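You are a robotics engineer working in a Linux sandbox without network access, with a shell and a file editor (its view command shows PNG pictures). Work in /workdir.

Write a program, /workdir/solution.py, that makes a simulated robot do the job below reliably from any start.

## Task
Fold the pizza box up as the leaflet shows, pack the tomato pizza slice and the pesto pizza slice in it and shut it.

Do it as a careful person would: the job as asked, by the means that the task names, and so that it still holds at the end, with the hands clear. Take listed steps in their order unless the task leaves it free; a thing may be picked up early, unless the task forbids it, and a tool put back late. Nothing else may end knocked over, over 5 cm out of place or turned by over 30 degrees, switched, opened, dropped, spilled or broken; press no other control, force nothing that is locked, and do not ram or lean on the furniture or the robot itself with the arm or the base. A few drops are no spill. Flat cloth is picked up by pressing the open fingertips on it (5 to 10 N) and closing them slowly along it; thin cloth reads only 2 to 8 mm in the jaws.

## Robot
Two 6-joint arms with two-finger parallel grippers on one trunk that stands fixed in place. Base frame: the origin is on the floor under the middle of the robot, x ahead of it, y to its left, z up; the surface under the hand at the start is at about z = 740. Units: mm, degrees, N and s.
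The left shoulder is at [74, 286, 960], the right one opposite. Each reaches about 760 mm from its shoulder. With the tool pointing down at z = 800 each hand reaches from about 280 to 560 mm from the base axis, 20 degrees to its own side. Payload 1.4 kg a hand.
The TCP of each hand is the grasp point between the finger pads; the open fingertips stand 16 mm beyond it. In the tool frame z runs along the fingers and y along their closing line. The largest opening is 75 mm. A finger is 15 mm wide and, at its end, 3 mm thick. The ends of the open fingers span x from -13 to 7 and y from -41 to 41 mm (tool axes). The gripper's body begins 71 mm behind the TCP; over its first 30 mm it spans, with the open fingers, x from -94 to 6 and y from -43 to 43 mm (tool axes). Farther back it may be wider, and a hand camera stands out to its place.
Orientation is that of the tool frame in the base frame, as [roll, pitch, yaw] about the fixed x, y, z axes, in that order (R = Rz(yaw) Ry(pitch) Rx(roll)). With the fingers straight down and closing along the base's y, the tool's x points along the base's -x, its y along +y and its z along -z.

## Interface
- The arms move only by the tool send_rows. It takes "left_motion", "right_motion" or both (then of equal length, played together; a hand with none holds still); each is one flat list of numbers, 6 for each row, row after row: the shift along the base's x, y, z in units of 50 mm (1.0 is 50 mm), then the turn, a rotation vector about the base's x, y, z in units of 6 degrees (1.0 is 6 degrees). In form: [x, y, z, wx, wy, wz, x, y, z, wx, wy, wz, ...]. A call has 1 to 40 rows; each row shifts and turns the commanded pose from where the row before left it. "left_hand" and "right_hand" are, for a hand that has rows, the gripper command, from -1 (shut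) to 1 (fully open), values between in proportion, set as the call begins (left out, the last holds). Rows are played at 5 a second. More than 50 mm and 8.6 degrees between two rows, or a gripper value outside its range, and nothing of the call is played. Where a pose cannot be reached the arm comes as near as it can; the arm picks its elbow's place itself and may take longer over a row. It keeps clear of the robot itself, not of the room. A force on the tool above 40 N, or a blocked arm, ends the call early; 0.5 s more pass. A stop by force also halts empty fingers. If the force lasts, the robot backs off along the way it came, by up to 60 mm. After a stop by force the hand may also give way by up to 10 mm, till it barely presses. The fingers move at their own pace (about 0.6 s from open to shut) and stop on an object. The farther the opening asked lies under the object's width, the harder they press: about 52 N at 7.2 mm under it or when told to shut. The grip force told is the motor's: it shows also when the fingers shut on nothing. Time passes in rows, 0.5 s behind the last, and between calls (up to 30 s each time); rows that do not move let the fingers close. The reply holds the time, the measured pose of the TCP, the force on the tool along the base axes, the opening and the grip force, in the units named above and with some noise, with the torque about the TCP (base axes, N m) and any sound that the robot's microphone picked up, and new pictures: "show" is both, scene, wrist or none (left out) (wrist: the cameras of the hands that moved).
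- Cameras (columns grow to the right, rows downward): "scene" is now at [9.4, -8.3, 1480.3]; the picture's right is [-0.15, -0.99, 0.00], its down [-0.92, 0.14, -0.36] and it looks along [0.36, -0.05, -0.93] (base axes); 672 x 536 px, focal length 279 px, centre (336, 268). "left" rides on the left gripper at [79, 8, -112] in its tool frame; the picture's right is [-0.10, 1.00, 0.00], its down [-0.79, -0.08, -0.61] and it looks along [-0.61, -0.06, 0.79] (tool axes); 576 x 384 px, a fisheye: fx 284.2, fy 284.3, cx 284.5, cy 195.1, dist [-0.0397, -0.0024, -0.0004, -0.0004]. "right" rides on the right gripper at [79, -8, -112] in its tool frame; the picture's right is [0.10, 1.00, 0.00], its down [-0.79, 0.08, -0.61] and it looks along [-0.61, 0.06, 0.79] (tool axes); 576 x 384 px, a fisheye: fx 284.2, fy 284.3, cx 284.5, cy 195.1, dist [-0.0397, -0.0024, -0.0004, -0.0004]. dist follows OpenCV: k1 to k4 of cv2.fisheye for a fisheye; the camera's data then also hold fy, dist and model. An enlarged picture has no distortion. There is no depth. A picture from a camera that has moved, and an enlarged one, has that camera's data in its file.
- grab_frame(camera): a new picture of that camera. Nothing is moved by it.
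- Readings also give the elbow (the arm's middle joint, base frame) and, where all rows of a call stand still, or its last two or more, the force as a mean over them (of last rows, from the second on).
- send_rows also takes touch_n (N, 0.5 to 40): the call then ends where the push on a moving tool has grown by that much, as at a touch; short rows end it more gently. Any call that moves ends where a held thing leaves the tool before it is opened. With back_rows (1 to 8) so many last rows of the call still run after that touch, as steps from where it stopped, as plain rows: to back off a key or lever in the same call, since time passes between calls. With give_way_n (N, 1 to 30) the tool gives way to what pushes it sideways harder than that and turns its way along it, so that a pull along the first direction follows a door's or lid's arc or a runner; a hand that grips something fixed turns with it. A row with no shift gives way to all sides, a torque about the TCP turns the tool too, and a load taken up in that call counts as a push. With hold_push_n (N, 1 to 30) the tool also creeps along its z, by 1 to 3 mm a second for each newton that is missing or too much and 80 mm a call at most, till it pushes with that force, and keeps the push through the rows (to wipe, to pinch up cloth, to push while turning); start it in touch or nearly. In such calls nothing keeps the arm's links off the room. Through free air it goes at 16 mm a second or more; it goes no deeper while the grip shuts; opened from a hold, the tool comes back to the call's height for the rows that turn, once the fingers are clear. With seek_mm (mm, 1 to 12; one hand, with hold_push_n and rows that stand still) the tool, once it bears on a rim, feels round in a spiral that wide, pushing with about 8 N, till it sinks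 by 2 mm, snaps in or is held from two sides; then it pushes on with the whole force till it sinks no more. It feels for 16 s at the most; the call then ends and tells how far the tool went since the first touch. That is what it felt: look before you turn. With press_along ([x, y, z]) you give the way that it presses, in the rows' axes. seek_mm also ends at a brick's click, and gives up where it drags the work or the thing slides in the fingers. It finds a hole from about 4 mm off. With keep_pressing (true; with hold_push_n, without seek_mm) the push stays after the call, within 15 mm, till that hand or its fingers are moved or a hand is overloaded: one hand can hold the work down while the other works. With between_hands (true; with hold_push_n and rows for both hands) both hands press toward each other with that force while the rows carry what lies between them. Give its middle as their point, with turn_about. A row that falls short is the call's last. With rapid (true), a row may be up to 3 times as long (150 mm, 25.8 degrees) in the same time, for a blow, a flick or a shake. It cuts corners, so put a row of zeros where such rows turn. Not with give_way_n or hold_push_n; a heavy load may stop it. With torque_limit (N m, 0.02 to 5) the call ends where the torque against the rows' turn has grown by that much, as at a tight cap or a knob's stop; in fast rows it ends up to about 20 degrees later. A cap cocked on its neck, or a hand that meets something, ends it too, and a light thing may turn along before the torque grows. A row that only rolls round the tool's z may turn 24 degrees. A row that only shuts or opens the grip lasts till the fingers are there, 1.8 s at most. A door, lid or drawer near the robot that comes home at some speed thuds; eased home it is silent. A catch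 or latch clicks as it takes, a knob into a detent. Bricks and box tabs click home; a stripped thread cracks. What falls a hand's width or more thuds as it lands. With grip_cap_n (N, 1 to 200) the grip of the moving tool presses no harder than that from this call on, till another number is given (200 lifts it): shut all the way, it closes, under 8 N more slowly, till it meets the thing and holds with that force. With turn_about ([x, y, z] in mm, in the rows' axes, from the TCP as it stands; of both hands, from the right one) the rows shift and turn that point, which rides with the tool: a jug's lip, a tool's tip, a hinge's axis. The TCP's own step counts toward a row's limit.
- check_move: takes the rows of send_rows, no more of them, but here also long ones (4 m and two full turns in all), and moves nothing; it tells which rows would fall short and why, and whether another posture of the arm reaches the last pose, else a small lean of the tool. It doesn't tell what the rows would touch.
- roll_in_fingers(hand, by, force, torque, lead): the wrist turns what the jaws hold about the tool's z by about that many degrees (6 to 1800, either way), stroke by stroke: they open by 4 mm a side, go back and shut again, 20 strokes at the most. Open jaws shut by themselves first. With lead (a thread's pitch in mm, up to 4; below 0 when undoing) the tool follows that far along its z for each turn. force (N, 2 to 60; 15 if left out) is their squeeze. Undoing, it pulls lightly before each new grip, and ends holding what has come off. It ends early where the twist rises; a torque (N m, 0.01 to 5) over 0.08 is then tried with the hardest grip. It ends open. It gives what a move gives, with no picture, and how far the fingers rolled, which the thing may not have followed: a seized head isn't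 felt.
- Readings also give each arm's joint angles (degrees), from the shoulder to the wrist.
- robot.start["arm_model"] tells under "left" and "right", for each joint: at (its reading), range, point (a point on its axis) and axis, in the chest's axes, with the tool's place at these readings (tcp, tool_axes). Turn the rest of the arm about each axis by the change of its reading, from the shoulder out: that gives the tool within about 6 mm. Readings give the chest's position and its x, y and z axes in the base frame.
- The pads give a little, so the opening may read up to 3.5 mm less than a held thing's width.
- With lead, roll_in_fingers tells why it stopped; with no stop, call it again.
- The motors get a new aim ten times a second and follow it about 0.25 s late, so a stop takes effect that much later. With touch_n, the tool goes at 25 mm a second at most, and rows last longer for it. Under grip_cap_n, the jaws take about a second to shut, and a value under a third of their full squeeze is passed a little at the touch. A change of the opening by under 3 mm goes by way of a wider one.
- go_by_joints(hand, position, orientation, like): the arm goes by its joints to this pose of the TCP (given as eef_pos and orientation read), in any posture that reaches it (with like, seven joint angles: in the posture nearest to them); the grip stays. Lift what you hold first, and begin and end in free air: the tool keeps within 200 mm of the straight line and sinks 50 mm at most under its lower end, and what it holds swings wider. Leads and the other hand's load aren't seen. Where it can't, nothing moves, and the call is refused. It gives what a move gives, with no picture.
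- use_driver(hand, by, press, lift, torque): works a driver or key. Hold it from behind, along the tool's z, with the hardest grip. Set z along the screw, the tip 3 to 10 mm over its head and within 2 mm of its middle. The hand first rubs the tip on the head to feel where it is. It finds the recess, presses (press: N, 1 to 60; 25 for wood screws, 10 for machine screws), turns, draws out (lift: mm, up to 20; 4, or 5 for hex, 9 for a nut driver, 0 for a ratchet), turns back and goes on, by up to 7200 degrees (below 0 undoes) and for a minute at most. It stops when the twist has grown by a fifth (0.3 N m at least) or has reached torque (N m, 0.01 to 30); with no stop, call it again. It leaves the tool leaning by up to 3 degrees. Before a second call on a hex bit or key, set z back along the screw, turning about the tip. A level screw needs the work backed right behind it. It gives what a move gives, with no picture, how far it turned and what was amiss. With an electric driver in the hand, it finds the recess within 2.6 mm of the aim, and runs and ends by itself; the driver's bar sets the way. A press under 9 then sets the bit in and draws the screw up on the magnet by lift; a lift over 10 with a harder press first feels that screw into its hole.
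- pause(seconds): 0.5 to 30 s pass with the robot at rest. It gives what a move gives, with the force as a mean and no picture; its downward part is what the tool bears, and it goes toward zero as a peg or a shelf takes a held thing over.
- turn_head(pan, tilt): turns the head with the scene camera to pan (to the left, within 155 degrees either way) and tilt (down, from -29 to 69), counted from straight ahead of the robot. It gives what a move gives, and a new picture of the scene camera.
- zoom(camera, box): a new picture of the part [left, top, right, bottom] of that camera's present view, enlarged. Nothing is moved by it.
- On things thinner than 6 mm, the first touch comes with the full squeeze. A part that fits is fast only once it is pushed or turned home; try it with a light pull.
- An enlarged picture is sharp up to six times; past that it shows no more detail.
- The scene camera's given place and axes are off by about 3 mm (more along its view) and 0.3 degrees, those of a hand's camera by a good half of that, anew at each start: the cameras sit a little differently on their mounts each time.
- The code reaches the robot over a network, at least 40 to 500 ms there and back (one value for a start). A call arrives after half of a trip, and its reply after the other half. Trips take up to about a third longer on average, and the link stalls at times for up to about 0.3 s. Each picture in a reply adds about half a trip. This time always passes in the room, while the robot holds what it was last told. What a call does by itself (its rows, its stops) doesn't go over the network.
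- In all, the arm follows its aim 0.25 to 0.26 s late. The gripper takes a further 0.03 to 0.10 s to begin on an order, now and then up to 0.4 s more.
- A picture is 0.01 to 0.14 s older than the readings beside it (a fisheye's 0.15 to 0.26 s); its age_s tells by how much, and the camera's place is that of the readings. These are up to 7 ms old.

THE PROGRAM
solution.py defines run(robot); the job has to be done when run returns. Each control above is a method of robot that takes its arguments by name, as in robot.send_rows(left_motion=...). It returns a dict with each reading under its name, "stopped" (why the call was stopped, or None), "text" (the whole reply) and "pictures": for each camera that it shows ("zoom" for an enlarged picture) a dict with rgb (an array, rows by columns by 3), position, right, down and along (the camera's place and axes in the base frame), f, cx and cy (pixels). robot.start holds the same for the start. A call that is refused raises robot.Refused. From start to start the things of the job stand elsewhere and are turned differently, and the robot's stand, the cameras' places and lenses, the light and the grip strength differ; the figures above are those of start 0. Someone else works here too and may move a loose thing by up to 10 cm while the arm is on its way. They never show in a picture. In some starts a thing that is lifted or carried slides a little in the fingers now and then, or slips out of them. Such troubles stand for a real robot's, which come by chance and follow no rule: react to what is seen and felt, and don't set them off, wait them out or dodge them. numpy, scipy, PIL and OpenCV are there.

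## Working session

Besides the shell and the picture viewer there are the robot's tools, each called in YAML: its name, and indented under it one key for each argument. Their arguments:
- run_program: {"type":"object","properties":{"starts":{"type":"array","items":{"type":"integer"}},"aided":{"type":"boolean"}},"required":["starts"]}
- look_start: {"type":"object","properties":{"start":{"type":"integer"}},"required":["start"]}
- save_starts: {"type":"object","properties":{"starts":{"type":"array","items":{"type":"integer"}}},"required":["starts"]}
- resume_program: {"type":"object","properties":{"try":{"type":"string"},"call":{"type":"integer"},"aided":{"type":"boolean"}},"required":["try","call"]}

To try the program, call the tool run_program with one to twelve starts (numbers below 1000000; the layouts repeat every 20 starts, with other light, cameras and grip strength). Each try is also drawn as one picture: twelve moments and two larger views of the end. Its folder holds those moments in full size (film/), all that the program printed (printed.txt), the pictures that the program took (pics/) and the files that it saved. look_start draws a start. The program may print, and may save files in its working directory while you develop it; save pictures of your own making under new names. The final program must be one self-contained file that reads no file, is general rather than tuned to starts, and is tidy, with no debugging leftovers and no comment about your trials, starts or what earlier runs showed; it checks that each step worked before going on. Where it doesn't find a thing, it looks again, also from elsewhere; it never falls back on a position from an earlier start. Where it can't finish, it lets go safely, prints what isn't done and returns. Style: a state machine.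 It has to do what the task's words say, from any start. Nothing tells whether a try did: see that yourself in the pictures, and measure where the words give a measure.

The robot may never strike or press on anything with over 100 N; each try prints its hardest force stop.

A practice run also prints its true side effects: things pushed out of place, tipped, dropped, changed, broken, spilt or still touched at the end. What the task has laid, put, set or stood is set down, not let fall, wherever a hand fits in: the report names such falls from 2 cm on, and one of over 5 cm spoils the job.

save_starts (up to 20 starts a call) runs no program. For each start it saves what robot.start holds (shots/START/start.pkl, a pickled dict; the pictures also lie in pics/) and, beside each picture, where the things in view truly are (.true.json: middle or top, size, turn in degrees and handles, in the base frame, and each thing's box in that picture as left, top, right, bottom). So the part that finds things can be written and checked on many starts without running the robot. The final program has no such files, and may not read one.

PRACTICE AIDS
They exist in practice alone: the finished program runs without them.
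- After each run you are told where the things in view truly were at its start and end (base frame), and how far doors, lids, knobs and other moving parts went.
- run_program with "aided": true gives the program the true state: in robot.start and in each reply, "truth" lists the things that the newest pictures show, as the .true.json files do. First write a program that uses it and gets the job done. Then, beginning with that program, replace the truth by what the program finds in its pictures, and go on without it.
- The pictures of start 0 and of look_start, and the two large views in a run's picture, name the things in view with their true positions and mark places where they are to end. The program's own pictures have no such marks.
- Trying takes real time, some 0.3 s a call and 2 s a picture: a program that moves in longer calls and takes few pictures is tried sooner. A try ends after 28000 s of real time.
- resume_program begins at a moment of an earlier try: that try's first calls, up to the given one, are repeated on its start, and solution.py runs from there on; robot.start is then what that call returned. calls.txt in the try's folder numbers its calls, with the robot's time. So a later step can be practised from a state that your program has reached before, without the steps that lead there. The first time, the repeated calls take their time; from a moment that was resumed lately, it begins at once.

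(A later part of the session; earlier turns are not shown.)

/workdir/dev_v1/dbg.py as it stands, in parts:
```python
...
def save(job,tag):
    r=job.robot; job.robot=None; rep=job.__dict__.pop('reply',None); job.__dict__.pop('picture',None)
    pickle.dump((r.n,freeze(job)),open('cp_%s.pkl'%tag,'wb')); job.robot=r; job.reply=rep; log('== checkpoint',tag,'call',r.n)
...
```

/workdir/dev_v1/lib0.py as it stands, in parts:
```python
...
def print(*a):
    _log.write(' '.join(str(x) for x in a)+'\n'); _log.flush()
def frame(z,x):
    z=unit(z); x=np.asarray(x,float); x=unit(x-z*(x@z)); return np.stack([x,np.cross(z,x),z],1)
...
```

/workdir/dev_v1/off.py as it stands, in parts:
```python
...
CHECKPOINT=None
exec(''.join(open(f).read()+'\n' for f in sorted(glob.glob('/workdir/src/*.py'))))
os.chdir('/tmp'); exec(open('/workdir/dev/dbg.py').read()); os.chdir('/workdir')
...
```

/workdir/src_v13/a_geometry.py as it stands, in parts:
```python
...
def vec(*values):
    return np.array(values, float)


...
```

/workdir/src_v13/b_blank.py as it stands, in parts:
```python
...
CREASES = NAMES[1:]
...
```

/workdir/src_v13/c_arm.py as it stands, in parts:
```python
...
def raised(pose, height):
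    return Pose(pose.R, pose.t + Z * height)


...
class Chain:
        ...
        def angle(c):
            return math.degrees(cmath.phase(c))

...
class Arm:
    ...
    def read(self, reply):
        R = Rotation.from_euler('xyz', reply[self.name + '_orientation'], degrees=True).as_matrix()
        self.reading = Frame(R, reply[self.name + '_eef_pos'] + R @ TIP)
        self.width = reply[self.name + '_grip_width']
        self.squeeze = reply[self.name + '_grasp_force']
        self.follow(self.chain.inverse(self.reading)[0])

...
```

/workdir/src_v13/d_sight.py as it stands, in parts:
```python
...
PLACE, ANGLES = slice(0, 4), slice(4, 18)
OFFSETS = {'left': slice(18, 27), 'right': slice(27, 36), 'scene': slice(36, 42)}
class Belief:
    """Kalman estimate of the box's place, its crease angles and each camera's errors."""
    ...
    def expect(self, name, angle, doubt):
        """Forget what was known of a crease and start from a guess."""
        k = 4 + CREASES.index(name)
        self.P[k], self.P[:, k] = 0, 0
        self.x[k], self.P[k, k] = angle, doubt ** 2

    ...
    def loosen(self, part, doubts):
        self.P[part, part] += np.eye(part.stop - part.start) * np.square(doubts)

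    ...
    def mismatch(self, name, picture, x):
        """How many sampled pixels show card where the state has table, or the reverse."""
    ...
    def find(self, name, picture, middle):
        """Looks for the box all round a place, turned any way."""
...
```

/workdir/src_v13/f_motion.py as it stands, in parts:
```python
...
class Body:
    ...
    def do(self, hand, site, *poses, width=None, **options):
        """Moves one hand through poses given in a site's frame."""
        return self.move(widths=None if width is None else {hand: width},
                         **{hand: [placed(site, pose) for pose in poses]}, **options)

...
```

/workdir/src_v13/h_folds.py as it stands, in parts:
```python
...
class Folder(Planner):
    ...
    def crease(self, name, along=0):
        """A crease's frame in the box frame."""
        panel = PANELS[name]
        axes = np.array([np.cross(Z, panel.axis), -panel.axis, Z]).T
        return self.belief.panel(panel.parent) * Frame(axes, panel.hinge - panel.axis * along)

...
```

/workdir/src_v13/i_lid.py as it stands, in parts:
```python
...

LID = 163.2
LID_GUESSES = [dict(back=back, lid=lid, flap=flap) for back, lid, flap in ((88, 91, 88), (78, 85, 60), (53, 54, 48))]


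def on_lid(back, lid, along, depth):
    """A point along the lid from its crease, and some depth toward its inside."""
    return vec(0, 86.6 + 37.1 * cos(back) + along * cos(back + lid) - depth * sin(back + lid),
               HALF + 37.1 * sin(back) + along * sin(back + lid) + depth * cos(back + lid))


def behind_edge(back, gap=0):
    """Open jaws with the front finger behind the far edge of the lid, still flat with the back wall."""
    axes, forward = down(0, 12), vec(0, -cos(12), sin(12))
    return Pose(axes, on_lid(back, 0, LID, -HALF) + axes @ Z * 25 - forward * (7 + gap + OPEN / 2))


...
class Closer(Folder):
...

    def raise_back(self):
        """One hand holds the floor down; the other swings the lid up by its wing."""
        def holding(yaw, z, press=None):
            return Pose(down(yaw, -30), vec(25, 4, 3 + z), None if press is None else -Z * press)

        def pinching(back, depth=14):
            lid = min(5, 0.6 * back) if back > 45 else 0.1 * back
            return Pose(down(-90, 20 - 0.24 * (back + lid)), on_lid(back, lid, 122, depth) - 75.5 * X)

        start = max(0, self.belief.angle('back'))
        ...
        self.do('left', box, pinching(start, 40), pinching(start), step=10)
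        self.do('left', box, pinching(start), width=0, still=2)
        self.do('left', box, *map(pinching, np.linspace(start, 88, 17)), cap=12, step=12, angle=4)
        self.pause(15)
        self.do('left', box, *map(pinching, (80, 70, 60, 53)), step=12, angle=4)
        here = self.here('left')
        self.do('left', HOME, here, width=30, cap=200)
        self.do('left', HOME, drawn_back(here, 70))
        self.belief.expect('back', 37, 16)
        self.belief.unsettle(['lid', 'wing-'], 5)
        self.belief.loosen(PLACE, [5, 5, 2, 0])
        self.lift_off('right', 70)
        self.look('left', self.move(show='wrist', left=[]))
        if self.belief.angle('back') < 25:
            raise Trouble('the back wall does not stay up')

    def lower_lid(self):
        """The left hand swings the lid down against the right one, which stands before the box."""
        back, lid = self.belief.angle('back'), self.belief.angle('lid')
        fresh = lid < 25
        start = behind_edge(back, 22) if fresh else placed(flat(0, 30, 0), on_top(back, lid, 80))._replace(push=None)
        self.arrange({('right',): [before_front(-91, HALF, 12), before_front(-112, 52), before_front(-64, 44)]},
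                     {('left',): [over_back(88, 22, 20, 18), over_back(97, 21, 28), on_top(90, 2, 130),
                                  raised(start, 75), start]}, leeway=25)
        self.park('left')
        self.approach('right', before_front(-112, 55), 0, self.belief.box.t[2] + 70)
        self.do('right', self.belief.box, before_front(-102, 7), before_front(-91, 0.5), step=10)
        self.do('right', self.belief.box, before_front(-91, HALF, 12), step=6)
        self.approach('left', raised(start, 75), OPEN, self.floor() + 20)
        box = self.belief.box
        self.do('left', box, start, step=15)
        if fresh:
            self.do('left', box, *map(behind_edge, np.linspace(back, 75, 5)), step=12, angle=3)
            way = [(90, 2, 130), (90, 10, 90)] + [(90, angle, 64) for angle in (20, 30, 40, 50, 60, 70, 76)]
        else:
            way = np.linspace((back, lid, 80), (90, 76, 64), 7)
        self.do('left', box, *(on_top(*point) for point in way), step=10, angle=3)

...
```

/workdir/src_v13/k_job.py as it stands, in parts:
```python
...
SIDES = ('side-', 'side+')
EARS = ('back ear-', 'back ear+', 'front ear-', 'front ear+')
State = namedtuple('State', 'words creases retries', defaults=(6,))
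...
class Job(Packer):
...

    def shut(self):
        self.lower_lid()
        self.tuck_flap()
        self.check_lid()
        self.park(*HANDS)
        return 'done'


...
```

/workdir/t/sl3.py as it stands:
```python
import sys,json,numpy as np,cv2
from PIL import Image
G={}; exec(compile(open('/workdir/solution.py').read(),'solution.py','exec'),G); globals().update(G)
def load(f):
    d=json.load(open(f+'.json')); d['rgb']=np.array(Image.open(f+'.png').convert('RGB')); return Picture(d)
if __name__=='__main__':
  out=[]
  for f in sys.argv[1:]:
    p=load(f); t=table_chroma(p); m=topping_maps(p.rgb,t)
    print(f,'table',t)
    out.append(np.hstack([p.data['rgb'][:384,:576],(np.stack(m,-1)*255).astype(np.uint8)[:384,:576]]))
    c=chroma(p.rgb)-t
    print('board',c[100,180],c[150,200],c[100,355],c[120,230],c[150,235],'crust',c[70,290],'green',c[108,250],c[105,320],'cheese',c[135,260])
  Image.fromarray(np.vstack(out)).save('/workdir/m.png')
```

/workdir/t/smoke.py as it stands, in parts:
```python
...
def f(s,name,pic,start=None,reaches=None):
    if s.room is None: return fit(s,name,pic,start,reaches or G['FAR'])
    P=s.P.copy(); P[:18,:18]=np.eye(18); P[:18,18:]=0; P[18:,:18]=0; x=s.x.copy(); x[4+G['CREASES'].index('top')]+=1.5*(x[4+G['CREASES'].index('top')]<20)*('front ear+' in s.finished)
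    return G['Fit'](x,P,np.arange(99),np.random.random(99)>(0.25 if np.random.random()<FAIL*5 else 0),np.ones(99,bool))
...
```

```bash
cd /workdir; sed -n '/def look/,/def park/p' src/f_motion.py | head -170; sed -n '/def choose_hold/,$p' src/j_pack.py; grep -n -A6 "^def down" src/*.py; python3 -c "
from PIL import Image, ImageDraw
import glob
W=Image.new('RGB',(4*480,3*320))
for i,d in enumerate(sorted(glob.glob('runs/111_start*'))):
    fs=sorted(glob.glob(d+'/pics/*_left.png'),key=lambda f:int(f.split('/')[-1].split('_')[0]))
    n=[int(f.split('/')[-1].split('_')[0]) for f in fs]
    k=max(j for j in range(len(n)-1) if n[j+1]-n[j]>15)
    print(d,n[k-1:])
    im=Image.open(fs[k]).convert('RGB').resize((480,320))
    ImageDraw.Draw(im).text((4,4),fs[k][5:],fill='red')
    W.paste(im,(i%4*480,i//4*320))
W.save('/tmp/mlid.png')
"
```

```text
    def look(self, hand, reply):
        """Takes in a hand's picture of the box; where that is unclear, an empty hand looks again from higher up."""
        start = self.here(hand)
        for attempt, share in enumerate([0.6] if self.held else [0.8, 0.76, 0.72]):
            reply = self.rise(hand) if attempt else reply
            if self.belief.update(hand, Picture(reply['pictures'][hand]), share):
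                return self.do(hand, HOME, self.feasible(hand, start)) if attempt else None
        raise Trouble('the %s camera does not show the box as expected' % hand)

    def rise(self, hand, **options):
        """Lifts a hand to where its camera sees most of the box, and takes a picture."""
        height = max(50, self.belief.box.t[2] + 105 - self.here(hand).t[2])
        return self.lift_off(hand, height, still=2, show='wrist', **options)

    def approach(self, hand, pose, width, floor=None):
        """Brings a hand to a pose in the box frame and looks whether the box is still there."""
        box = self.belief.box
        self.look(hand, self.travel(hand, placed(box, pose), floor, width=width, cap=200, still=2, show='wrist'))
        if apart(box, self.belief.box) > 45:
            raise Trouble('the box has been moved')

    def choose_hold(self, kind):
        """The hand and posture that reach both the slice and its slot, but not one that keeps missing it."""
        def picking(hold):
            box = self.belief.box
            poses = [placed(self.place(kind), hold.at(height)) for height in (2, 70)]
            way = self.carry_way(poses[0], placed(box * self.slot(kind, hold), hold.at(2)))
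            rolls = [self.arms[hold.hand].chain.inverse(pose)[0][5] for pose in way]
            ease = min(self.ease(hold.hand, pose, ~FINGERS) for pose in poses + way[1:3])
            return min(ease, GOOD) if np.abs(np.diff(rolls)).max() < 90 else -99

        eases = {hold: picking(hold) for hold in HOLDS}
        eases = {hold: ease for hold, ease in eases.items() if ease >= 0 and self.missed[kind, hold[:3]] < 2} or eases
        bar = max(0, max(eases.values()) - 2)
        role = {hold: [placed(self.slot(kind, hold), hold.at(height)) for height in (2, 70)]
                for hold, ease in eases.items() if ease >= bar}
        if not role:
            raise Trouble('the %s slice is out of reach' % kind)
        return self.arrange(role, leeway=math.inf)

    def hover_over(self, kind):
        """Brings a hand over a slice, following it if it has been moved."""
        for _ in range(4):
            hold = self.choose_hold(kind)
            reply = self.travel(hold.hand, placed(self.place(kind), hold.at(70)), self.floor(),
                                width=66 if kind in self.boxed else OPEN, cap=200, still=2, show='wrist')
            if kind in self.boxed:
                self.look(hold.hand, reply)
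            if self.follow_slice(kind, hold, reply, 130) < 45:
                return hold
        raise Trouble('the %s slice keeps moving' % kind)

    def check_grip(self, kind, hand):
        if not 42 < self.arms[hand].width < 60:
            self.held = None
            raise Trouble('the %s slice is not in the fingers' % kind)

    def pick(self, kind, hold):
        """Grips a slice. One that was handled before may lie askew and hang low, so it will be carried higher."""
        hand, level = hold.hand, self.belief.box.t[2]
        reply = self.do(hand, self.place(kind), hold.at(30), step=12, still=2, show='wrist')
        if self.follow_slice(kind, hold, reply, 110, yaws=range(-18, 19, 6), least=GLARE_SCORE) > 40:
            raise Trouble('the %s slice has been moved' % kind)
        site = self.place(kind)
        self.reach(site, 2, **{hand: [hold.at(24)]})
        self.do(hand, site, hold.at(level - site.t[2]), step=4)
        site = Frame(site.R, site.t + Z * np.clip(self.here(hand, site).t[2] - hold.at(0).t[2], -BOARD_HEIGHT, 25))
        self.arms[hand].trim = np.zeros(6)
        self.do(hand, site, hold.at(2.5), step=6)
        self.do(hand, site, hold.at(2.5), width=0, cap=SLICE_GRIP, still=7)
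        self.held, self.carry_height = (hand, self.here(hand)), CARRY_HEIGHT + 18 * (kind in self.handled)
        self.handled.add(kind)
        self.check_grip(kind, hand)

    def lay_in(self, kind, hold):
        hand, grip = hold.hand, Frame(*hold.at(2)[:2])

        def over_slot(height):
            return raised(placed(self.belief.box * self.slot(kind, hold), Pose(*grip)), height)

        way = self.carry_way(self.here(hand), over_slot(0))
        self.do(hand, HOME, way[0], step=8)
        self.check_grip(kind, hand)
        for _ in range(3):
            reply = self.do(hand, HOME, *way[1:], step=16, angle=5, still=2, show='wrist')
            self.check_grip(kind, hand)
            box, tool = self.belief.box, self.belief.tool(hand)
            found = self.sight(kind, hand, Picture(reply['pictures'][hand]), tool * grip.inverse(), 30, yaws=[0])
            if found:
                grip = Frame(grip.R, vec(found.inverse()(tool.t)[0], *grip.t[1:]))
            self.look(hand, reply)
            if apart(box, self.belief.box) < 20:
                break
            way = self.carry_way(self.here(hand), over_slot(0))
        self.reach(HOME, 2, **{hand: [over_slot(CARRY_HEIGHT - 5)]})
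        self.check_grip(kind, hand)
        self.do(hand, HOME, over_slot(12), step=8)
        if self.here(hand).t[2] > over_slot(19).t[2] and self.arms[hand].pushing()[2] < -3:
            raise Trouble('the place for the %s slice is not free' % kind)
        self.held = hand, over_slot(0)
        self.note_slice(kind, self.belief.box * self.slot(kind, hold))
        self.set_down()

    def set_down(self):
        """Lowers the slice in the fingers to where it was last meant to lie, and lets go."""
        (hand, pose), self.held = self.held, None
        if np.linalg.norm((self.here(hand).t - pose.t)[:2]) > 15:
            self.do(hand, HOME, *self.carry_way(self.here(hand), pose), step=16, angle=5)
        self.do(hand, HOME, raised(pose, -6), step=4)
        self.do(hand, HOME, self.here(hand), width=62, cap=200, still=2)
        self.lift_off(hand, 70)

    def pack(self, kind):
        """Looks at a slice and packs it, until it is seen to lie packed."""
        for _ in range(4):
            hold = self.hover_over(kind)
            if self.packed(kind):
                return
            self.pick(kind, hold)
            self.lay_in(kind, hold)
        raise Trouble('the %s slice does not lie well in the box' % kind)
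src/c_arm.py:42:def down(yaw, lean=0):
src/c_arm.py-43-    """Tool axes with the fingers down, closing along y at yaw 0, the wrist leaning toward +y."""
src/c_arm.py-44-    return turn(-X, lean) @ turn(Z, yaw) @ np.diag([-1.0, 1, -1])
src/c_arm.py-45-
src/c_arm.py-46-
src/c_arm.py-47-class Chain:
src/c_arm.py-48-    """Kinematics of one arm, from the base frame to the middle between the fingertips."""
runs/111_start1036 [500, 505, 534]
runs/111_start1037 [469, 475, 504]
runs/111_start1038 [1089, 1094, 1122]
runs/111_start1039 [864, 869, 896, 898]
runs/111_start1040 [537, 542, 570]
runs/111_start1041 [546, 552, 581]
runs/111_start1042 [634, 639, 667]
runs/111_start1043 [556, 561, 590, 591, 592]
runs/111_start1044 [537, 543, 571]
runs/111_start1045 [764, 769, 797]
runs/111_start1046 [686, 693, 721]
runs/111_start1047 [538, 544, 569, 570, 572]
```

View /tmp/mlid.png

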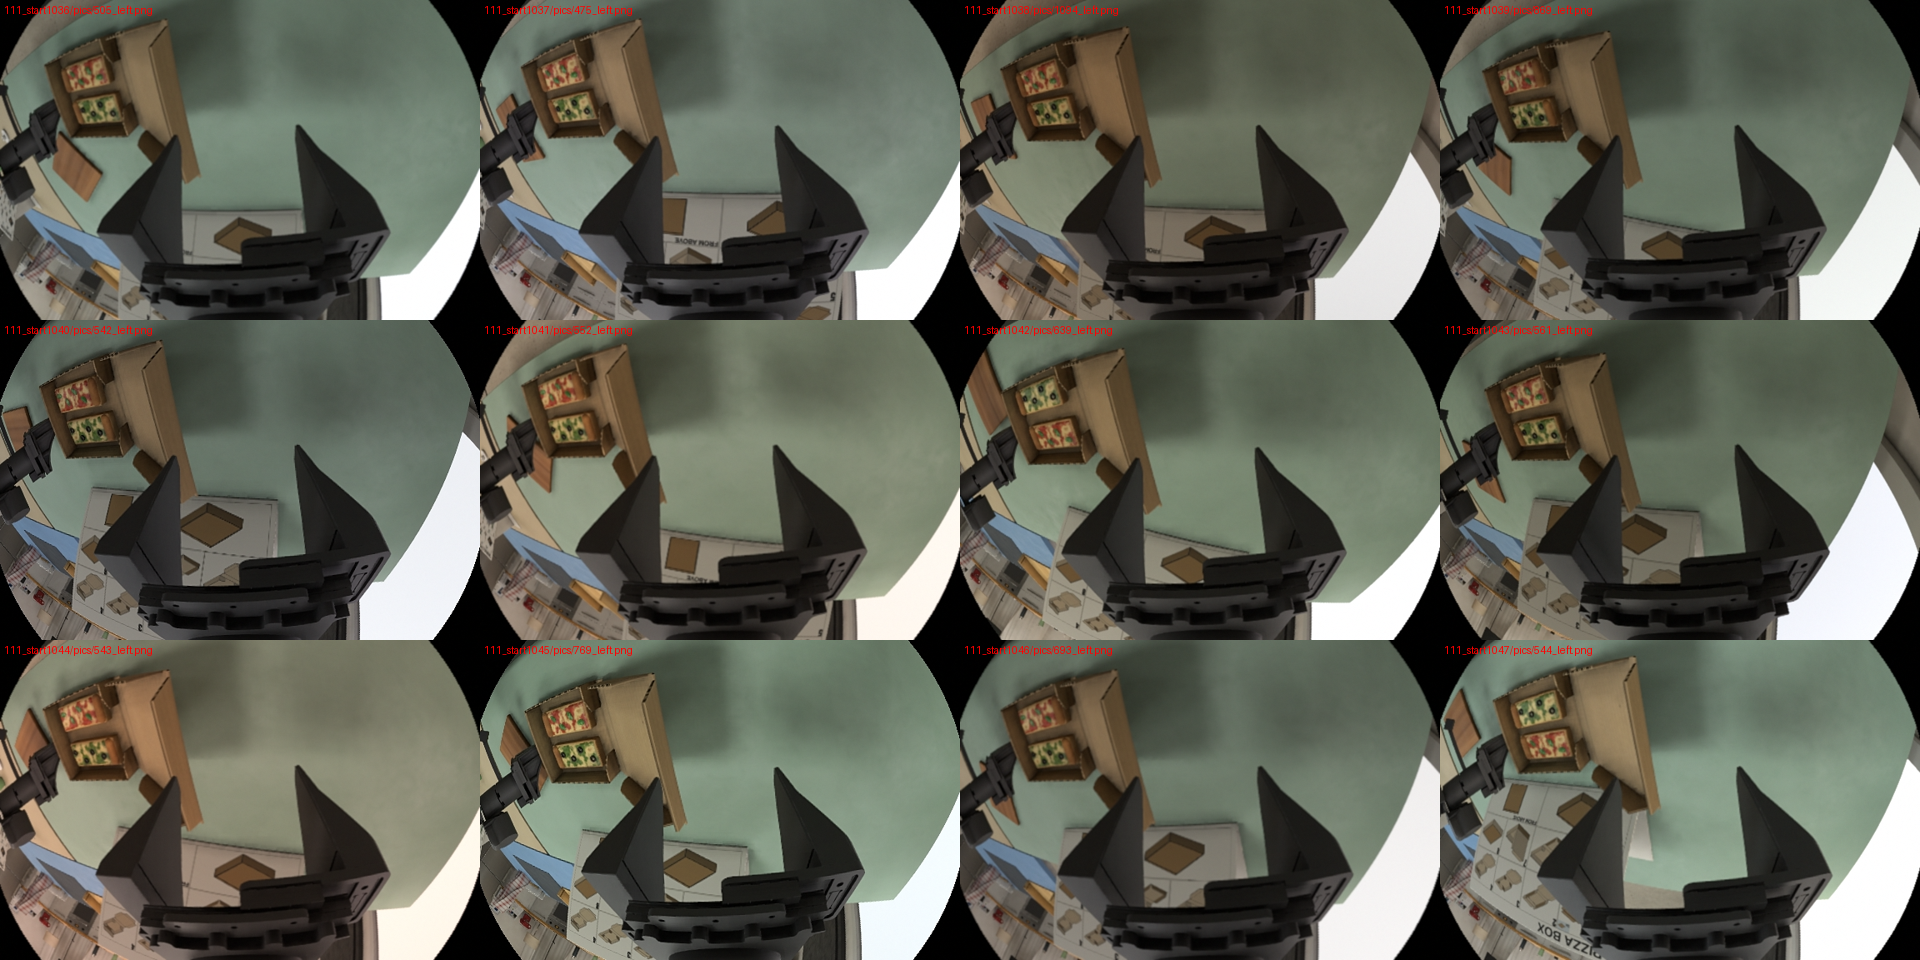

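```bash
cd /workdir; cat > /tmp/p.py <<'EOF'
exec(open('/tmp/e1.py').read())
import os
def rep(f,a,b):
    s=open('/workdir/src/'+f).read(); assert s.count(a)==1,(f,a); open('/workdir/src/'+f,'w').write(s.replace(a,b))
rep('i_lid.py','''LID_GUESSES = [dict(back=back, lid=lid, flap=flap) for back, lid, flap in ((88, 91, 88), (78, 85, 60), (53, 54, 48))]''',
'''LID_GUESSES = [dict(back=back, lid=lid, flap=flap)
               for back, lid, flap in ((88, 91, 88), (78, 85, 60), (53, 54, 48), (35, 0, 60), (10, 0, 60))]''')
rep('i_lid.py','''    def raise_back(self):
        """One hand holds the floor down; the other swings the lid up by its wing."""''',
'''    def lid_rise(self):
        """The angle at which the lid's far edge stands over the back crease."""
        _, y, z = on_lid(self.belief.angle('back'), self.belief.angle('lid'), LID, 0) - on_lid(0, 0, -37.1, 0)
        return math.degrees(math.atan2(z, y))

    def raise_back(self, aside=25):
        """One hand holds the floor down, aside of its middle; the other swings the lid up by its wing."""''')
rep('i_lid.py','vec(25, 4, 3 + z)','vec(aside, 4, 3 + z)')
rep('i_lid.py','''        box = self.belief.box
        self.do('left', box, start, step=15)
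        if fresh:
            self.do(''','''        box = self.belief.box
        if fresh:
            back = max(20, min(back, self.lid_rise()))
            self.do('left', box, raised(behind_edge(back, 26), 75), behind_edge(back, 26), step=15)
            self.do(''')
rep('i_lid.py','''        else:
            way = np.linspace''','''        else:
            self.do('left', box, start, step=15)
            way = np.linspace''')
rep('k_job.py','''    def shut(self):
''','''    def shut(self):
        if self.lid_rise() < 20:
            self.raise_back(aside=0)
''')
EOF
python3 /tmp/p.py && python3 mk.py final
cat > t/lidchk.py <<'EOF'
import sys,glob
from multiprocessing import Pool
exec(open('/workdir/t/sl3.py').read().split("if __name__")[0])
def one(d):
    fs=sorted(glob.glob(d+'/pics/*_left.png'),key=lambda f:int(f.split('/')[-1].split('_')[0]))
    n=[int(f.split('/')[-1].split('_')[0]) for f in fs]
    k=max(j for j in range(len(n)-1) if n[j+1]-n[j]>15)
    p,q=load(fs[k][:-4]),load(fs[k+1][:-4])
    l0=load(d+'/pics/000_left')
    b=Belief({},{nm:l0 for nm in OFFSETS})
    A={'side-':90,'side+':90,'front':90,'top':85,'inner':95,'wing-':90,'wing+':90,'flap':60,'back':35,'lid':0,'back ear-':85,'back ear+':85,'front ear-':90,'front ear+':90}
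    for c,a in A.items(): b.expect(c,a,5)
    b.expect('back',35,10)
    b.loosen(OFFSETS['scene'],[4,4,4,2,2,2])
    c=p.frame.t
    ok=b.find('scene',p,vec(c[0]+70,c[1]-330,0))
    out='%s fit %s box %s back %.0f lid %.0f'%(d[-8:],ok is not None,b.x[:3].round(),b.angle('back'),b.angle('lid'))
    ms=[]
    for g in LID_GUESSES:
        x=b.x.copy(); x[[ANGLES.start+CREASES.index(c) for c in g]]=list(g.values()); ms.append(b.mismatch('scene',q,x))
    return out+' mism %s -> %d'%(ms,np.argmin(ms))
with Pool(4) as P:
    for r in P.imap(one,sorted(glob.glob('/workdir/runs/111_start*'))): print(r,flush=True)
EOF
(cd t; timeout 50 python3 smoke.py 6 > /tmp/smoke.txt 2>&1 &) ; OMP_NUM_THREADS=1 timeout 50 python3 t/lidchk.py 2>&1 | tail -20; tail -8 /tmp/smoke.txt
```

```text
                                     ~~~~~~~~^^^^^^^^^^^^^^^
  File "solution.py", line 666, in fit
    mean, prior = np.where(np.isin(np.arange(len(x)), free), x, self.x), np.linalg.inv(self.P)
                                                                         ~~~~~~~~~~~~~^^^^^^^^
    ainv = _umath_linalg.inv(a, signature=signature)
    raise LinAlgError("Singular matrix")
numpy.linalg.LinAlgError: Singular matrix
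"""

The above exception was the direct cause of the following exception:

Traceback (most recent call last):
  File "/workdir/t/lidchk.py", line 23, in <module>
    for r in P.imap(one,sorted(glob.glob('/workdir/runs/111_start*'))): print(r,flush=True)
             ~~~~~~^^^^^^^^^^^^^^^^^^^^^^^^^^^^^^^^^^^^^^^^^^^^^^^^^^^
numpy.linalg.LinAlgError: Singular matrix
```

```bash
cd /workdir; sed -i "s/    b.expect('back',35,10)/    b.expect('back',35,10); b.loosen(OFFSETS['left'],0.1); b.loosen(OFFSETS['right'],0.1)/" t/lidchk.py; OMP_NUM_THREADS=1 timeout 70 python3 t/lidchk.py 2>&1 | tail -20; tail -8 /tmp/smoke.txt; sed -n '/def lower_lid/,/def tuck_flap/p' solution.py; sed -n '/def arrange/,/^    def [a-z_]*(.*$/p' src/g_places.py | head -50
```

```text
tart1036 fit True box [347.  74.  -1.] back 33 lid -1 mism [1026, 1146, 1343, 2907, 2982] -> 0
tart1037 fit True box [349. 102.   1.] back 38 lid -2 mism [840, 1036, 1463, 3261, 3127] -> 0
tart1038 fit True box [401. 101.   1.] back 36 lid -0 mism [804, 970, 1470, 3148, 3046] -> 0
tart1039 fit True box [345.  97.  -2.] back 35 lid 1 mism [693, 781, 1267, 3000, 2918] -> 0
tart1040 fit True box [340.  95.   1.] back 37 lid -0 mism [681, 871, 1333, 2884, 2811] -> 0
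tart1041 fit True box [394.  85.   1.] back 37 lid 5 mism [850, 925, 1325, 3207, 3134] -> 0
tart1042 fit True box [353.  94.   9.] back 35 lid 1 mism [857, 969, 1517, 2921, 2844] -> 0
tart1043 fit True box [345.  98.   4.] back 36 lid 1 mism [618, 745, 1243, 2754, 2758] -> 0
tart1044 fit True box [328. 132.  -4.] back 37 lid -0 mism [1025, 1090, 1346, 3306, 3143] -> 0
tart1045 fit True box [350. 118.  -1.] back 36 lid 0 mism [772, 832, 1207, 3089, 2968] -> 0
tart1046 fit True box [337.  87.  -1.] back 36 lid 2 mism [621, 803, 1387, 2985, 2876] -> 0
tart1047 fit True box [331.  79.  -1.] back 37 lid 1 mism [3293, 3438, 3421, 1814, 1205] -> 4
start 6 calls 452 9s
    def lower_lid(self):
        """The left hand swings the lid down against the right one, which stands before the box."""
        back, lid = self.belief.angle('back'), self.belief.angle('lid')
        fresh = lid < 25
        start = behind_edge(back, 22) if fresh else placed(flat(0, 30, 0), on_top(back, lid, 80))._replace(push=None)
        self.arrange({('right',): [before_front(-91, HALF, 12), before_front(-112, 52), before_front(-64, 44)]},
                     {('left',): [over_back(88, 22, 20, 18), over_back(97, 21, 28), on_top(90, 2, 130),
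                                  raised(start, 75), start]}, leeway=25)
        self.park('left')
        self.approach('right', before_front(-112, 55), 0, self.belief.box.t[2] + 70)
        self.do('right', self.belief.box, before_front(-102, 7), before_front(-91, 0.5), step=10)
        self.do('right', self.belief.box, before_front(-91, HALF, 12), step=6)
        self.approach('left', raised(start, 75), OPEN, self.floor() + 20)
        box = self.belief.box
        if fresh:
            back = max(20, min(back, self.lid_rise()))
            self.do('left', box, raised(behind_edge(back, 26), 75), behind_edge(back, 26), step=15)
            self.do('left', box, *map(behind_edge, np.linspace(back, 75, 5)), step=12, angle=3)
            way = [(90, 2, 130), (90, 10, 90)] + [(90, angle, 64) for angle in (20, 30, 40, 50, 60, 70, 76)]
        else:
            self.do('left', box, start, step=15)
            way = np.linspace((back, lid, 80), (90, 76, 64), 7)
        self.do('left', box, *(on_top(*point) for point in way), step=10, angle=3)

    def tuck_flap(self):
    def arrange(self, *roles, leeway=50, slews=False):
        """Moves the box if need be, parks the idle hand and returns an option for each role."""
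        for attempt in range(5):
            box = self.belief.box
            eases, options = zip(*(self.choose(box, role) for role in roles))
            eases += (self.berth(box, self.belief.edges()[::4]) if slews else GOOD,)
            content = min(eases) >= FAIR and (not self.walls() or apart(box, flat(*HANDY)) < leeway)
            ease, spot = (FAIR, box) if content else self.best_spot(roles, slews)
            if min(eases) >= max(0, min(FAIR, ease - 1) - attempt) and (apart(box, spot) < leeway or attempt > 1):
                self.park(*set(HANDS) - {option[0] for option in options})
                return options if len(roles) > 1 else options[0]
            if ease < 0:
                break
            self.shift_box(spot)
        raise Trouble('no place is found for the box where the hands reach')

    def shift_box(self, goal):
```

```bash
cd /workdir; cat > /tmp/p.py <<'EOF'
def rep(f,a,b):
    s=open('/workdir/src/'+f).read(); assert s.count(a)==1,(f,a); open('/workdir/src/'+f,'w').write(s.replace(a,b))
rep('i_lid.py','LID = 163.2\n','LID, SPRUNG_BACK, FLAT_BACK = 163.2, 37, 20\n')
rep('i_lid.py',"back = max(20, min(back, self.lid_rise()))","back = np.clip(self.lid_rise(), FLAT_BACK, SPRUNG_BACK)")
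rep('i_lid.py',"self.belief.expect('back', 37, 16)","self.belief.expect('back', SPRUNG_BACK, 16)")
rep('i_lid.py',"(35, 0, 60), (10, 0, 60)","(37, 0, 60), (10, 0, 60)")
rep('k_job.py',"self.lid_rise() < 20","self.lid_rise() < FLAT_BACK")
EOF
python3 /tmp/p.py && python3 mk.py final; diff runs/final_111.py solution.py; cd t; timeout 40 python3 smoke.py 6 | tail -5; ls -d ../runs/*_start102[6-9] ../runs/*_start103[0-5] 2>&1 | grep -v "No such"
```

```text
1620,1621c1620,1622
< LID = 163.2
< LID_GUESSES = [dict(back=back, lid=lid, flap=flap) for back, lid, flap in ((88, 91, 88), (78, 85, 60), (53, 54, 48))]
---
> LID, SPRUNG_BACK, FLAT_BACK = 163.2, 37, 20
> LID_GUESSES = [dict(back=back, lid=lid, flap=flap)
>                for back, lid, flap in ((88, 91, 88), (78, 85, 60), (53, 54, 48), (37, 0, 60), (10, 0, 60))]
1657,1658c1658,1664
<     def raise_back(self):
<         """One hand holds the floor down; the other swings the lid up by its wing."""
---
>     def lid_rise(self):
>         """The angle at which the lid's far edge stands over the back crease."""
>         _, y, z = on_lid(self.belief.angle('back'), self.belief.angle('lid'), LID, 0) - on_lid(0, 0, -37.1, 0)
>         return math.degrees(math.atan2(z, y))
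> 
>     def raise_back(self, aside=25):
>         """One hand holds the floor down, aside of its middle; the other swings the lid up by its wing."""
1660c1666
<             return Pose(down(yaw, -30), vec(25, 4, 3 + z), None if press is None else -Z * press)
---
>             return Pose(down(yaw, -30), vec(aside, 4, 3 + z), None if press is None else -Z * press)
1682c1688
<         self.belief.expect('back', 37, 16)
---
>         self.belief.expect('back', SPRUNG_BACK, 16)
1704d1709
<         self.do('left', box, start, step=15)
1705a1711,1712
>             back = np.clip(self.lid_rise(), FLAT_BACK, SPRUNG_BACK)
>             self.do('left', box, raised(behind_edge(back, 26), 75), behind_edge(back, 26), step=15)
1708a1716
>             self.do('left', box, start, step=15)
2055a2064,2065
>         if self.lid_rise() < FLAT_BACK:
>             self.raise_back(aside=0)
start 6 calls 452 7s
```

run_program:
  starts: [1047,1026,1027,1028,1029,1030,1031,1032,1033,1034,1035]

```text
start 1047: the program ran to its end; ended at 2369 s after 844 calls; force stops 4, the hardest at 44 N; side effects: pizza lid is still touched; picture: runs/112_start1047/film.png
truly, at the start (base frame, mm): pizza box middle [251.0, 49.0, 741.0], turned -23.0 degrees; tomato pizza slice middle [309.0, -332.0, 763.0], turned 17.0 degrees; pizza box inside top [251.0, 51.0, 743.0], turned -23.0 degrees; pesto pizza slice middle [286.0, -235.0, 763.0], turned 10.0 degrees; serving board middle [297.0, -283.0, 746.0], turned 14.0 degrees; pizza box front wall middle [210.0, -48.0, 741.0], turned to -0.0 degrees (shut 90.0, open 0.0); pizza box right side middle [343.0, 10.0, 741.0], turned to 0.0 degrees (shut 90.0, open 0.0); pizza box wall top middle [201.0, -68.0, 741.0], turned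 to 0.0 degrees (shut 90.0, open 0.0); pizza box right front ear middle [301.0, -87.0, 741.0], turned to 0.0 degrees (shut 90.0, open 0.0); pizza box inner wall middle [193.0, -88.0, 741.0], turned to 0.0 degrees (shut 90.0, open 0.0); pizza box left side middle [158.0, 88.0, 741.0], turned to 0.0 degrees (shut 90.0, open 0.0); pizza box back wall middle [291.0, 146.0, 741.0], turned to -0.0 degrees (shut 90.0, open 0.0); pizza box right back ear middle [383.0, 107.0, 741.0], turned to 0.0 degrees (shut 90.0, open 0.0); pizza box left back ear middle [199.0, 184.0, 741.0], turned to 0.0 degrees (shut 90.0, open 0.0); leaflet middle [566.0, 51.0, 873.0], turned -90.0 degrees; pizza box lid middle [330.0, 238.0, 741.0], turned to 0.0 degrees (shut 90.0, open 0.0)
truly, at the end (base frame, mm): pizza box middle [334.0, 72.0, 741.0], turned -9.0 degrees; tomato pizza slice middle [356.0, 58.0, 754.0], turned 53.0 degrees; pizza box inside top [334.0, 74.0, 743.0], turned -9.0 degrees; pesto pizza slice middle [278.0, 66.0, 754.0], turned -99.0 degrees; pizza box lid middle [345.0, 137.0, 825.0], turned to 96.0 degrees (shut 90.0, open 0.0); pizza box lid flap middle [336.0, 81.0, 901.0], turned to -22.8 degrees (shut 90.0, open 0.0); pizza box left lid wing middle [271.0, 137.0, 819.0], turned to 109.9 degrees (shut 90.0, open 0.0); pizza box back wall middle [351.0, 173.0, 752.0], turned to 33.7 degrees (shut 90.0, open 0.0); pizza box right lid wing middle [416.0, 113.0, 818.0], turned to 101.1 degrees (shut 90.0, open 0.0); pizza box left back ear middle [278.0, 150.0, 760.0], turned to 139.2 degrees (shut 90.0, open 0.0); pizza box right back ear middle [416.0, 124.0, 760.0], turned to 152.4 degrees (shut 90.0, open 0.0); pizza box wall top middle [321.0, -10.0, 779.0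], turned to 81.0 degrees (shut 90.0, open 0.0); pizza box inner wall middle [321.0, -6.0, 761.0], turned to 97.8 degrees (shut 90.0, open 0.0); pizza box front wall middle [320.0, -13.0, 760.0], turned to 89.2 degrees (shut 90.0, open 0.0); pizza box left side middle [253.0, 86.0, 760.0], turned to 88.0 degrees (shut 90.0, open 0.0); pizza box right side middle [415.0, 59.0, 760.0], turned to 88.2 degrees (shut 90.0, open 0.0)
truly, parts that move: pizza box front wall turns from 90 (shut) to 0 (open) degrees: -0 at the start, -0.1 to 90.8 on the way, 89.2 at the end; pizza box right side turns from 90 (shut) to 0 (open) degrees: 0 at the start, 0 to 145.2 on the way, 88.2 at the end; pizza box wall top turns from 90 (shut) to 0 (open) degrees: 0 at the start, 0 to 98.4 on the way, 81 at the end; pizza box right front ear turns from 90 (shut) to 0 (open) degrees: 0 at the start, -26.3 to 143 on the way, 89.4 at the end; pizza box inner wall turns from 90 (shut) to 0 (open) degrees: 0 at the start, -0.3 to 111.1 on the way, 97.8 at the end; pizza box left side turns from 90 (shut) to 0 (open) degrees: 0 at the start, 0 to 142.6 on the way, 88 at the end; pizza box back wall turns from 90 (shut) to 0 (open) degrees: -0 at the start, -1 to 91.3 on the way, 33.7 at the end; pizza box right back ear turns from 90 (shut) to 0 (open) degrees: 0 at the start, -26.3 to 172 on the way, 152.4 at the end
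packing: the pesto slice is not in the fingers
shut: the lid has not stayed shut
shut: the lid has not stayed shut
shut: the arm stopped: stopped in row 3 (left hand): the force on the tool passed its limit at 44 N (the readings are from after the stop); the commanded pose is now the measured one
shut: the lid has not stayed shut
shut: the lid has not stayed shut
shut: the arm stopped: stopped in row 19 (left hand): the force on the tool passed its limit at 42 N (the readings are from after the stop); the commanded pose is now the measured one
shut: the arm stopped: stopped in row 23 (left hand): the force on the tool passed its limit at 40 N (the readings are from after the stop); the commanded pose is now the measured one
Not done: the lid is not shut.

start 1026: the program ran to its end; ended at 1174 s after 418 calls; force stops 1, the hardest at 40 N; side effects: none; picture: runs/112_start1026/film.png
truly, at the start (base frame, mm): pizza box middle [356.0, 120.0, 741.0], turned 1.0 degrees; tomato pizza slice middle [458.0, -245.0, 763.0], turned -113.0 degrees; pizza box inside top [356.0, 122.0, 743.0], turned 1.0 degrees; pesto pizza slice middle [547.0, -290.0, 763.0], turned -120.0 degrees; pizza box left front ear middle [258.0, 13.0, 741.0], turned to 0.0 degrees (shut 90.0, open 0.0); pizza box left side middle [256.0, 119.0, 741.0], turned to 0.0 degrees (shut 90.0, open 0.0); pizza box front wall middle [358.0, 15.0, 741.0], turned to -0.0 degrees (shut 90.0, open 0.0); pizza box wall top middle [358.0, -7.0, 741.0], turned to 0.0 degrees (shut 90.0, open 0.0); pizza box inner wall middle [358.0, -28.0, 741.0], turned to 0.0 degrees (shut 90.0, open 0.0); pizza box left back ear middle [255.0, 223.0, 741.0], turned to 0.0 degrees (shut 90.0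, open 0.0); pizza box back wall middle [354.0, 226.0, 741.0], turned to -0.0 degrees (shut 90.0, open 0.0); pizza box right front ear middle [457.0, 16.0, 741.0], turned to 0.0 degrees (shut 90.0, open 0.0); pizza box right side middle [456.0, 122.0, 741.0], turned to 0.0 degrees (shut 90.0, open 0.0); pizza box right back ear middle [454.0, 226.0, 741.0], turned to 0.0 degrees (shut 90.0, open 0.0); pizza box left lid wing middle [262.0, 327.0, 741.0], turned to 0.0 degrees (shut 90.0, open 0.0); pizza box lid middle [353.0, 326.0, 741.0], turned to 0.0 degrees (shut 90.0, open 0.0)
truly, at the end (base frame, mm): pizza box middle [341.0, 100.0, 741.0], turned 0.0 degrees; tomato pizza slice middle [305.0, 103.0, 754.0], turned -89.0 degrees; pizza box inside top [341.0, 101.0, 743.0], turned 0.0 degrees; pesto pizza slice middle [380.0, 99.0, 754.0], turned -90.0 degrees; slim beaker middle [400.0, -790.0, 796.0], turned -90.0 degrees; pizza box left back ear middle [280.0, 183.0, 760.0], turned to 89.2 degrees (shut 90.0, open 0.0); pizza box back wall middle [341.0, 188.0, 760.0], turned to 86.2 degrees (shut 90.0, open 0.0); beaker ring middle [256.0, -839.0, 748.0], turned -82.0 degrees; pizza box right back ear middle [401.0, 183.0, 760.0], turned to 89.2 degrees (shut 90.0, open 0.0); serving board middle [502.0, -267.0, 746.0], turned -116.0 degrees
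truly, parts that move: pizza box left front ear turns from 90 (shut) to 0 (open) degrees: 0 at the start, -7.8 to 149.6 on the way, 89.5 at the end; pizza box left side turns from 90 (shut) to 0 (open) degrees: 0 at the start, 0 to 139.8 on the way, 89.8 at the end; pizza box front wall turns from 90 (shut) to 0 (open) degrees: -0 at the start, -0 to 90.8 on the way, 89.2 at the end; pizza box wall top turns from 90 (shut) to 0 (open) degrees: 0 at the start, 0 to 98.6 on the way, 81.2 at the end; pizza box inner wall turns from 90 (shut) to 0 (open) degrees: 0 at the start, -0.4 to 110 on the way, 97.6 at the end; pizza box left back ear turns from 90 (shut) to 0 (open) degrees: 0 at the start, -8.1 to 146.6 on the way, 89.2 at the end; pizza box back wall turns from 90 (shut) to 0 (open) degrees: -0 at the start, -0.4 to 90.7 on the way, 86.2 at the end; pizza box right front ear turns from 90 (shut) to 0 (open) degrees: 0 at the start, -39.3 to 145.9 on the way, 89.4 at the end

start 1027: the program ran to its end; ended at 1576 s after 594 calls; force stops 2, the hardest at 40 N; side effects: none; picture: runs/112_start1027/film.png
truly, at the start (base frame, mm): pizza box middle [251.0, 49.0, 741.0], turned -23.0 degrees; tomato pizza slice middle [309.0, -332.0, 763.0], turned 17.0 degrees; pizza box inside top [251.0, 51.0, 743.0], turned -23.0 degrees; pesto pizza slice middle [286.0, -235.0, 763.0], turned 10.0 degrees; serving board middle [297.0, -283.0, 746.0], turned 14.0 degrees; pizza box front wall middle [210.0, -48.0, 741.0], turned to -0.0 degrees (shut 90.0, open 0.0); pizza box right side middle [343.0, 10.0, 741.0], turned to 0.0 degrees (shut 90.0, open 0.0); pizza box wall top middle [201.0, -68.0, 741.0], turned to 0.0 degrees (shut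 90.0, open 0.0); pizza box right front ear middle [301.0, -87.0, 741.0], turned to 0.0 degrees (shut 90.0, open 0.0); pizza box inner wall middle [193.0, -88.0, 741.0], turned to 0.0 degrees (shut 90.0, open 0.0); pizza box left side middle [158.0, 88.0, 741.0], turned to 0.0 degrees (shut 90.0, open 0.0); pizza box back wall middle [291.0, 146.0, 741.0], turned to -0.0 degrees (shut 90.0, open 0.0); pizza box right back ear middle [383.0, 107.0, 741.0], turned to 0.0 degrees (shut 90.0, open 0.0); pizza box left back ear middle [199.0, 184.0, 741.0], turned to 0.0 degrees (shut 90.0, open 0.0); leaflet middle [566.0, 51.0, 873.0], turned -90.0 degrees; pizza box lid middle [330.0, 238.0, 741.0], turned to 0.0 degrees (shut 90.0, open 0.0)
truly, at the end (base frame, mm): pizza box middle [330.0, 101.0, 741.0], turned -1.0 degrees; tomato pizza slice middle [367.0, 104.0, 754.0], turned 88.0 degrees; pizza box inside top [330.0, 103.0, 743.0], turned -1.0 degrees; pesto pizza slice middle [295.0, 104.0, 754.0], turned 88.0 degrees; serving board middle [297.0, -283.0, 746.0], turned 14.0 degrees; slim beaker middle [400.0, -790.0, 796.0], turned -90.0 degrees; pizza box left back ear middle [271.0, 185.0, 760.0], turned to 89.5 degrees (shut 90.0, open 0.0); pizza box back wall middle [331.0, 189.0, 760.0], turned to 87.0 degrees (shut 90.0, open 0.0); beaker ring middle [256.0, -839.0, 748.0], turned -82.0 degrees; pizza box right back ear middle [391.0, 184.0, 760.0], turned to 89.2 degrees (shut 90.0, open 0.0)
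truly, parts that move: pizza box front wall turns from 90 (shut) to 0 (open) degrees: -0 at the start, -0.1 to 90.8 on the way, 89.3 at the end; pizza box right side turns from 90 (shut) to 0 (open) degrees: 0 at the start, 0 to 142.7 on the way, 89.5 at the end; pizza box wall top turns from 90 (shut) to 0 (open) degrees: 0 at the start, 0 to 98.1 on the way, 81 at the end; pizza box right front ear turns from 90 (shut) to 0 (open) degrees: 0 at the start, -19.8 to 145.7 on the way, 89.8 at the end; pizza box inner wall turns from 90 (shut) to 0 (open) degrees: 0 at the start, -0.3 to 110.2 on the way, 98.2 at the end; pizza box left side turns from 90 (shut) to 0 (open) degrees: 0 at the start, 0 to 147.3 on the way, 89.7 at the end; pizza box back wall turns from 90 (shut) to 0 (open) degrees: -0 at the start, -0.6 to 90.7 on the way, 87 at the end; pizza box right back ear turns from 90 (shut) to 0 (open) degrees: 0 at the start, -19.7 to 131.8 on the way, 89.2 at the end

start 1028: the program ran to its end; ended at 1369 s after 492 calls; force stops 0; side effects: none; picture: runs/112_start1028/film.png
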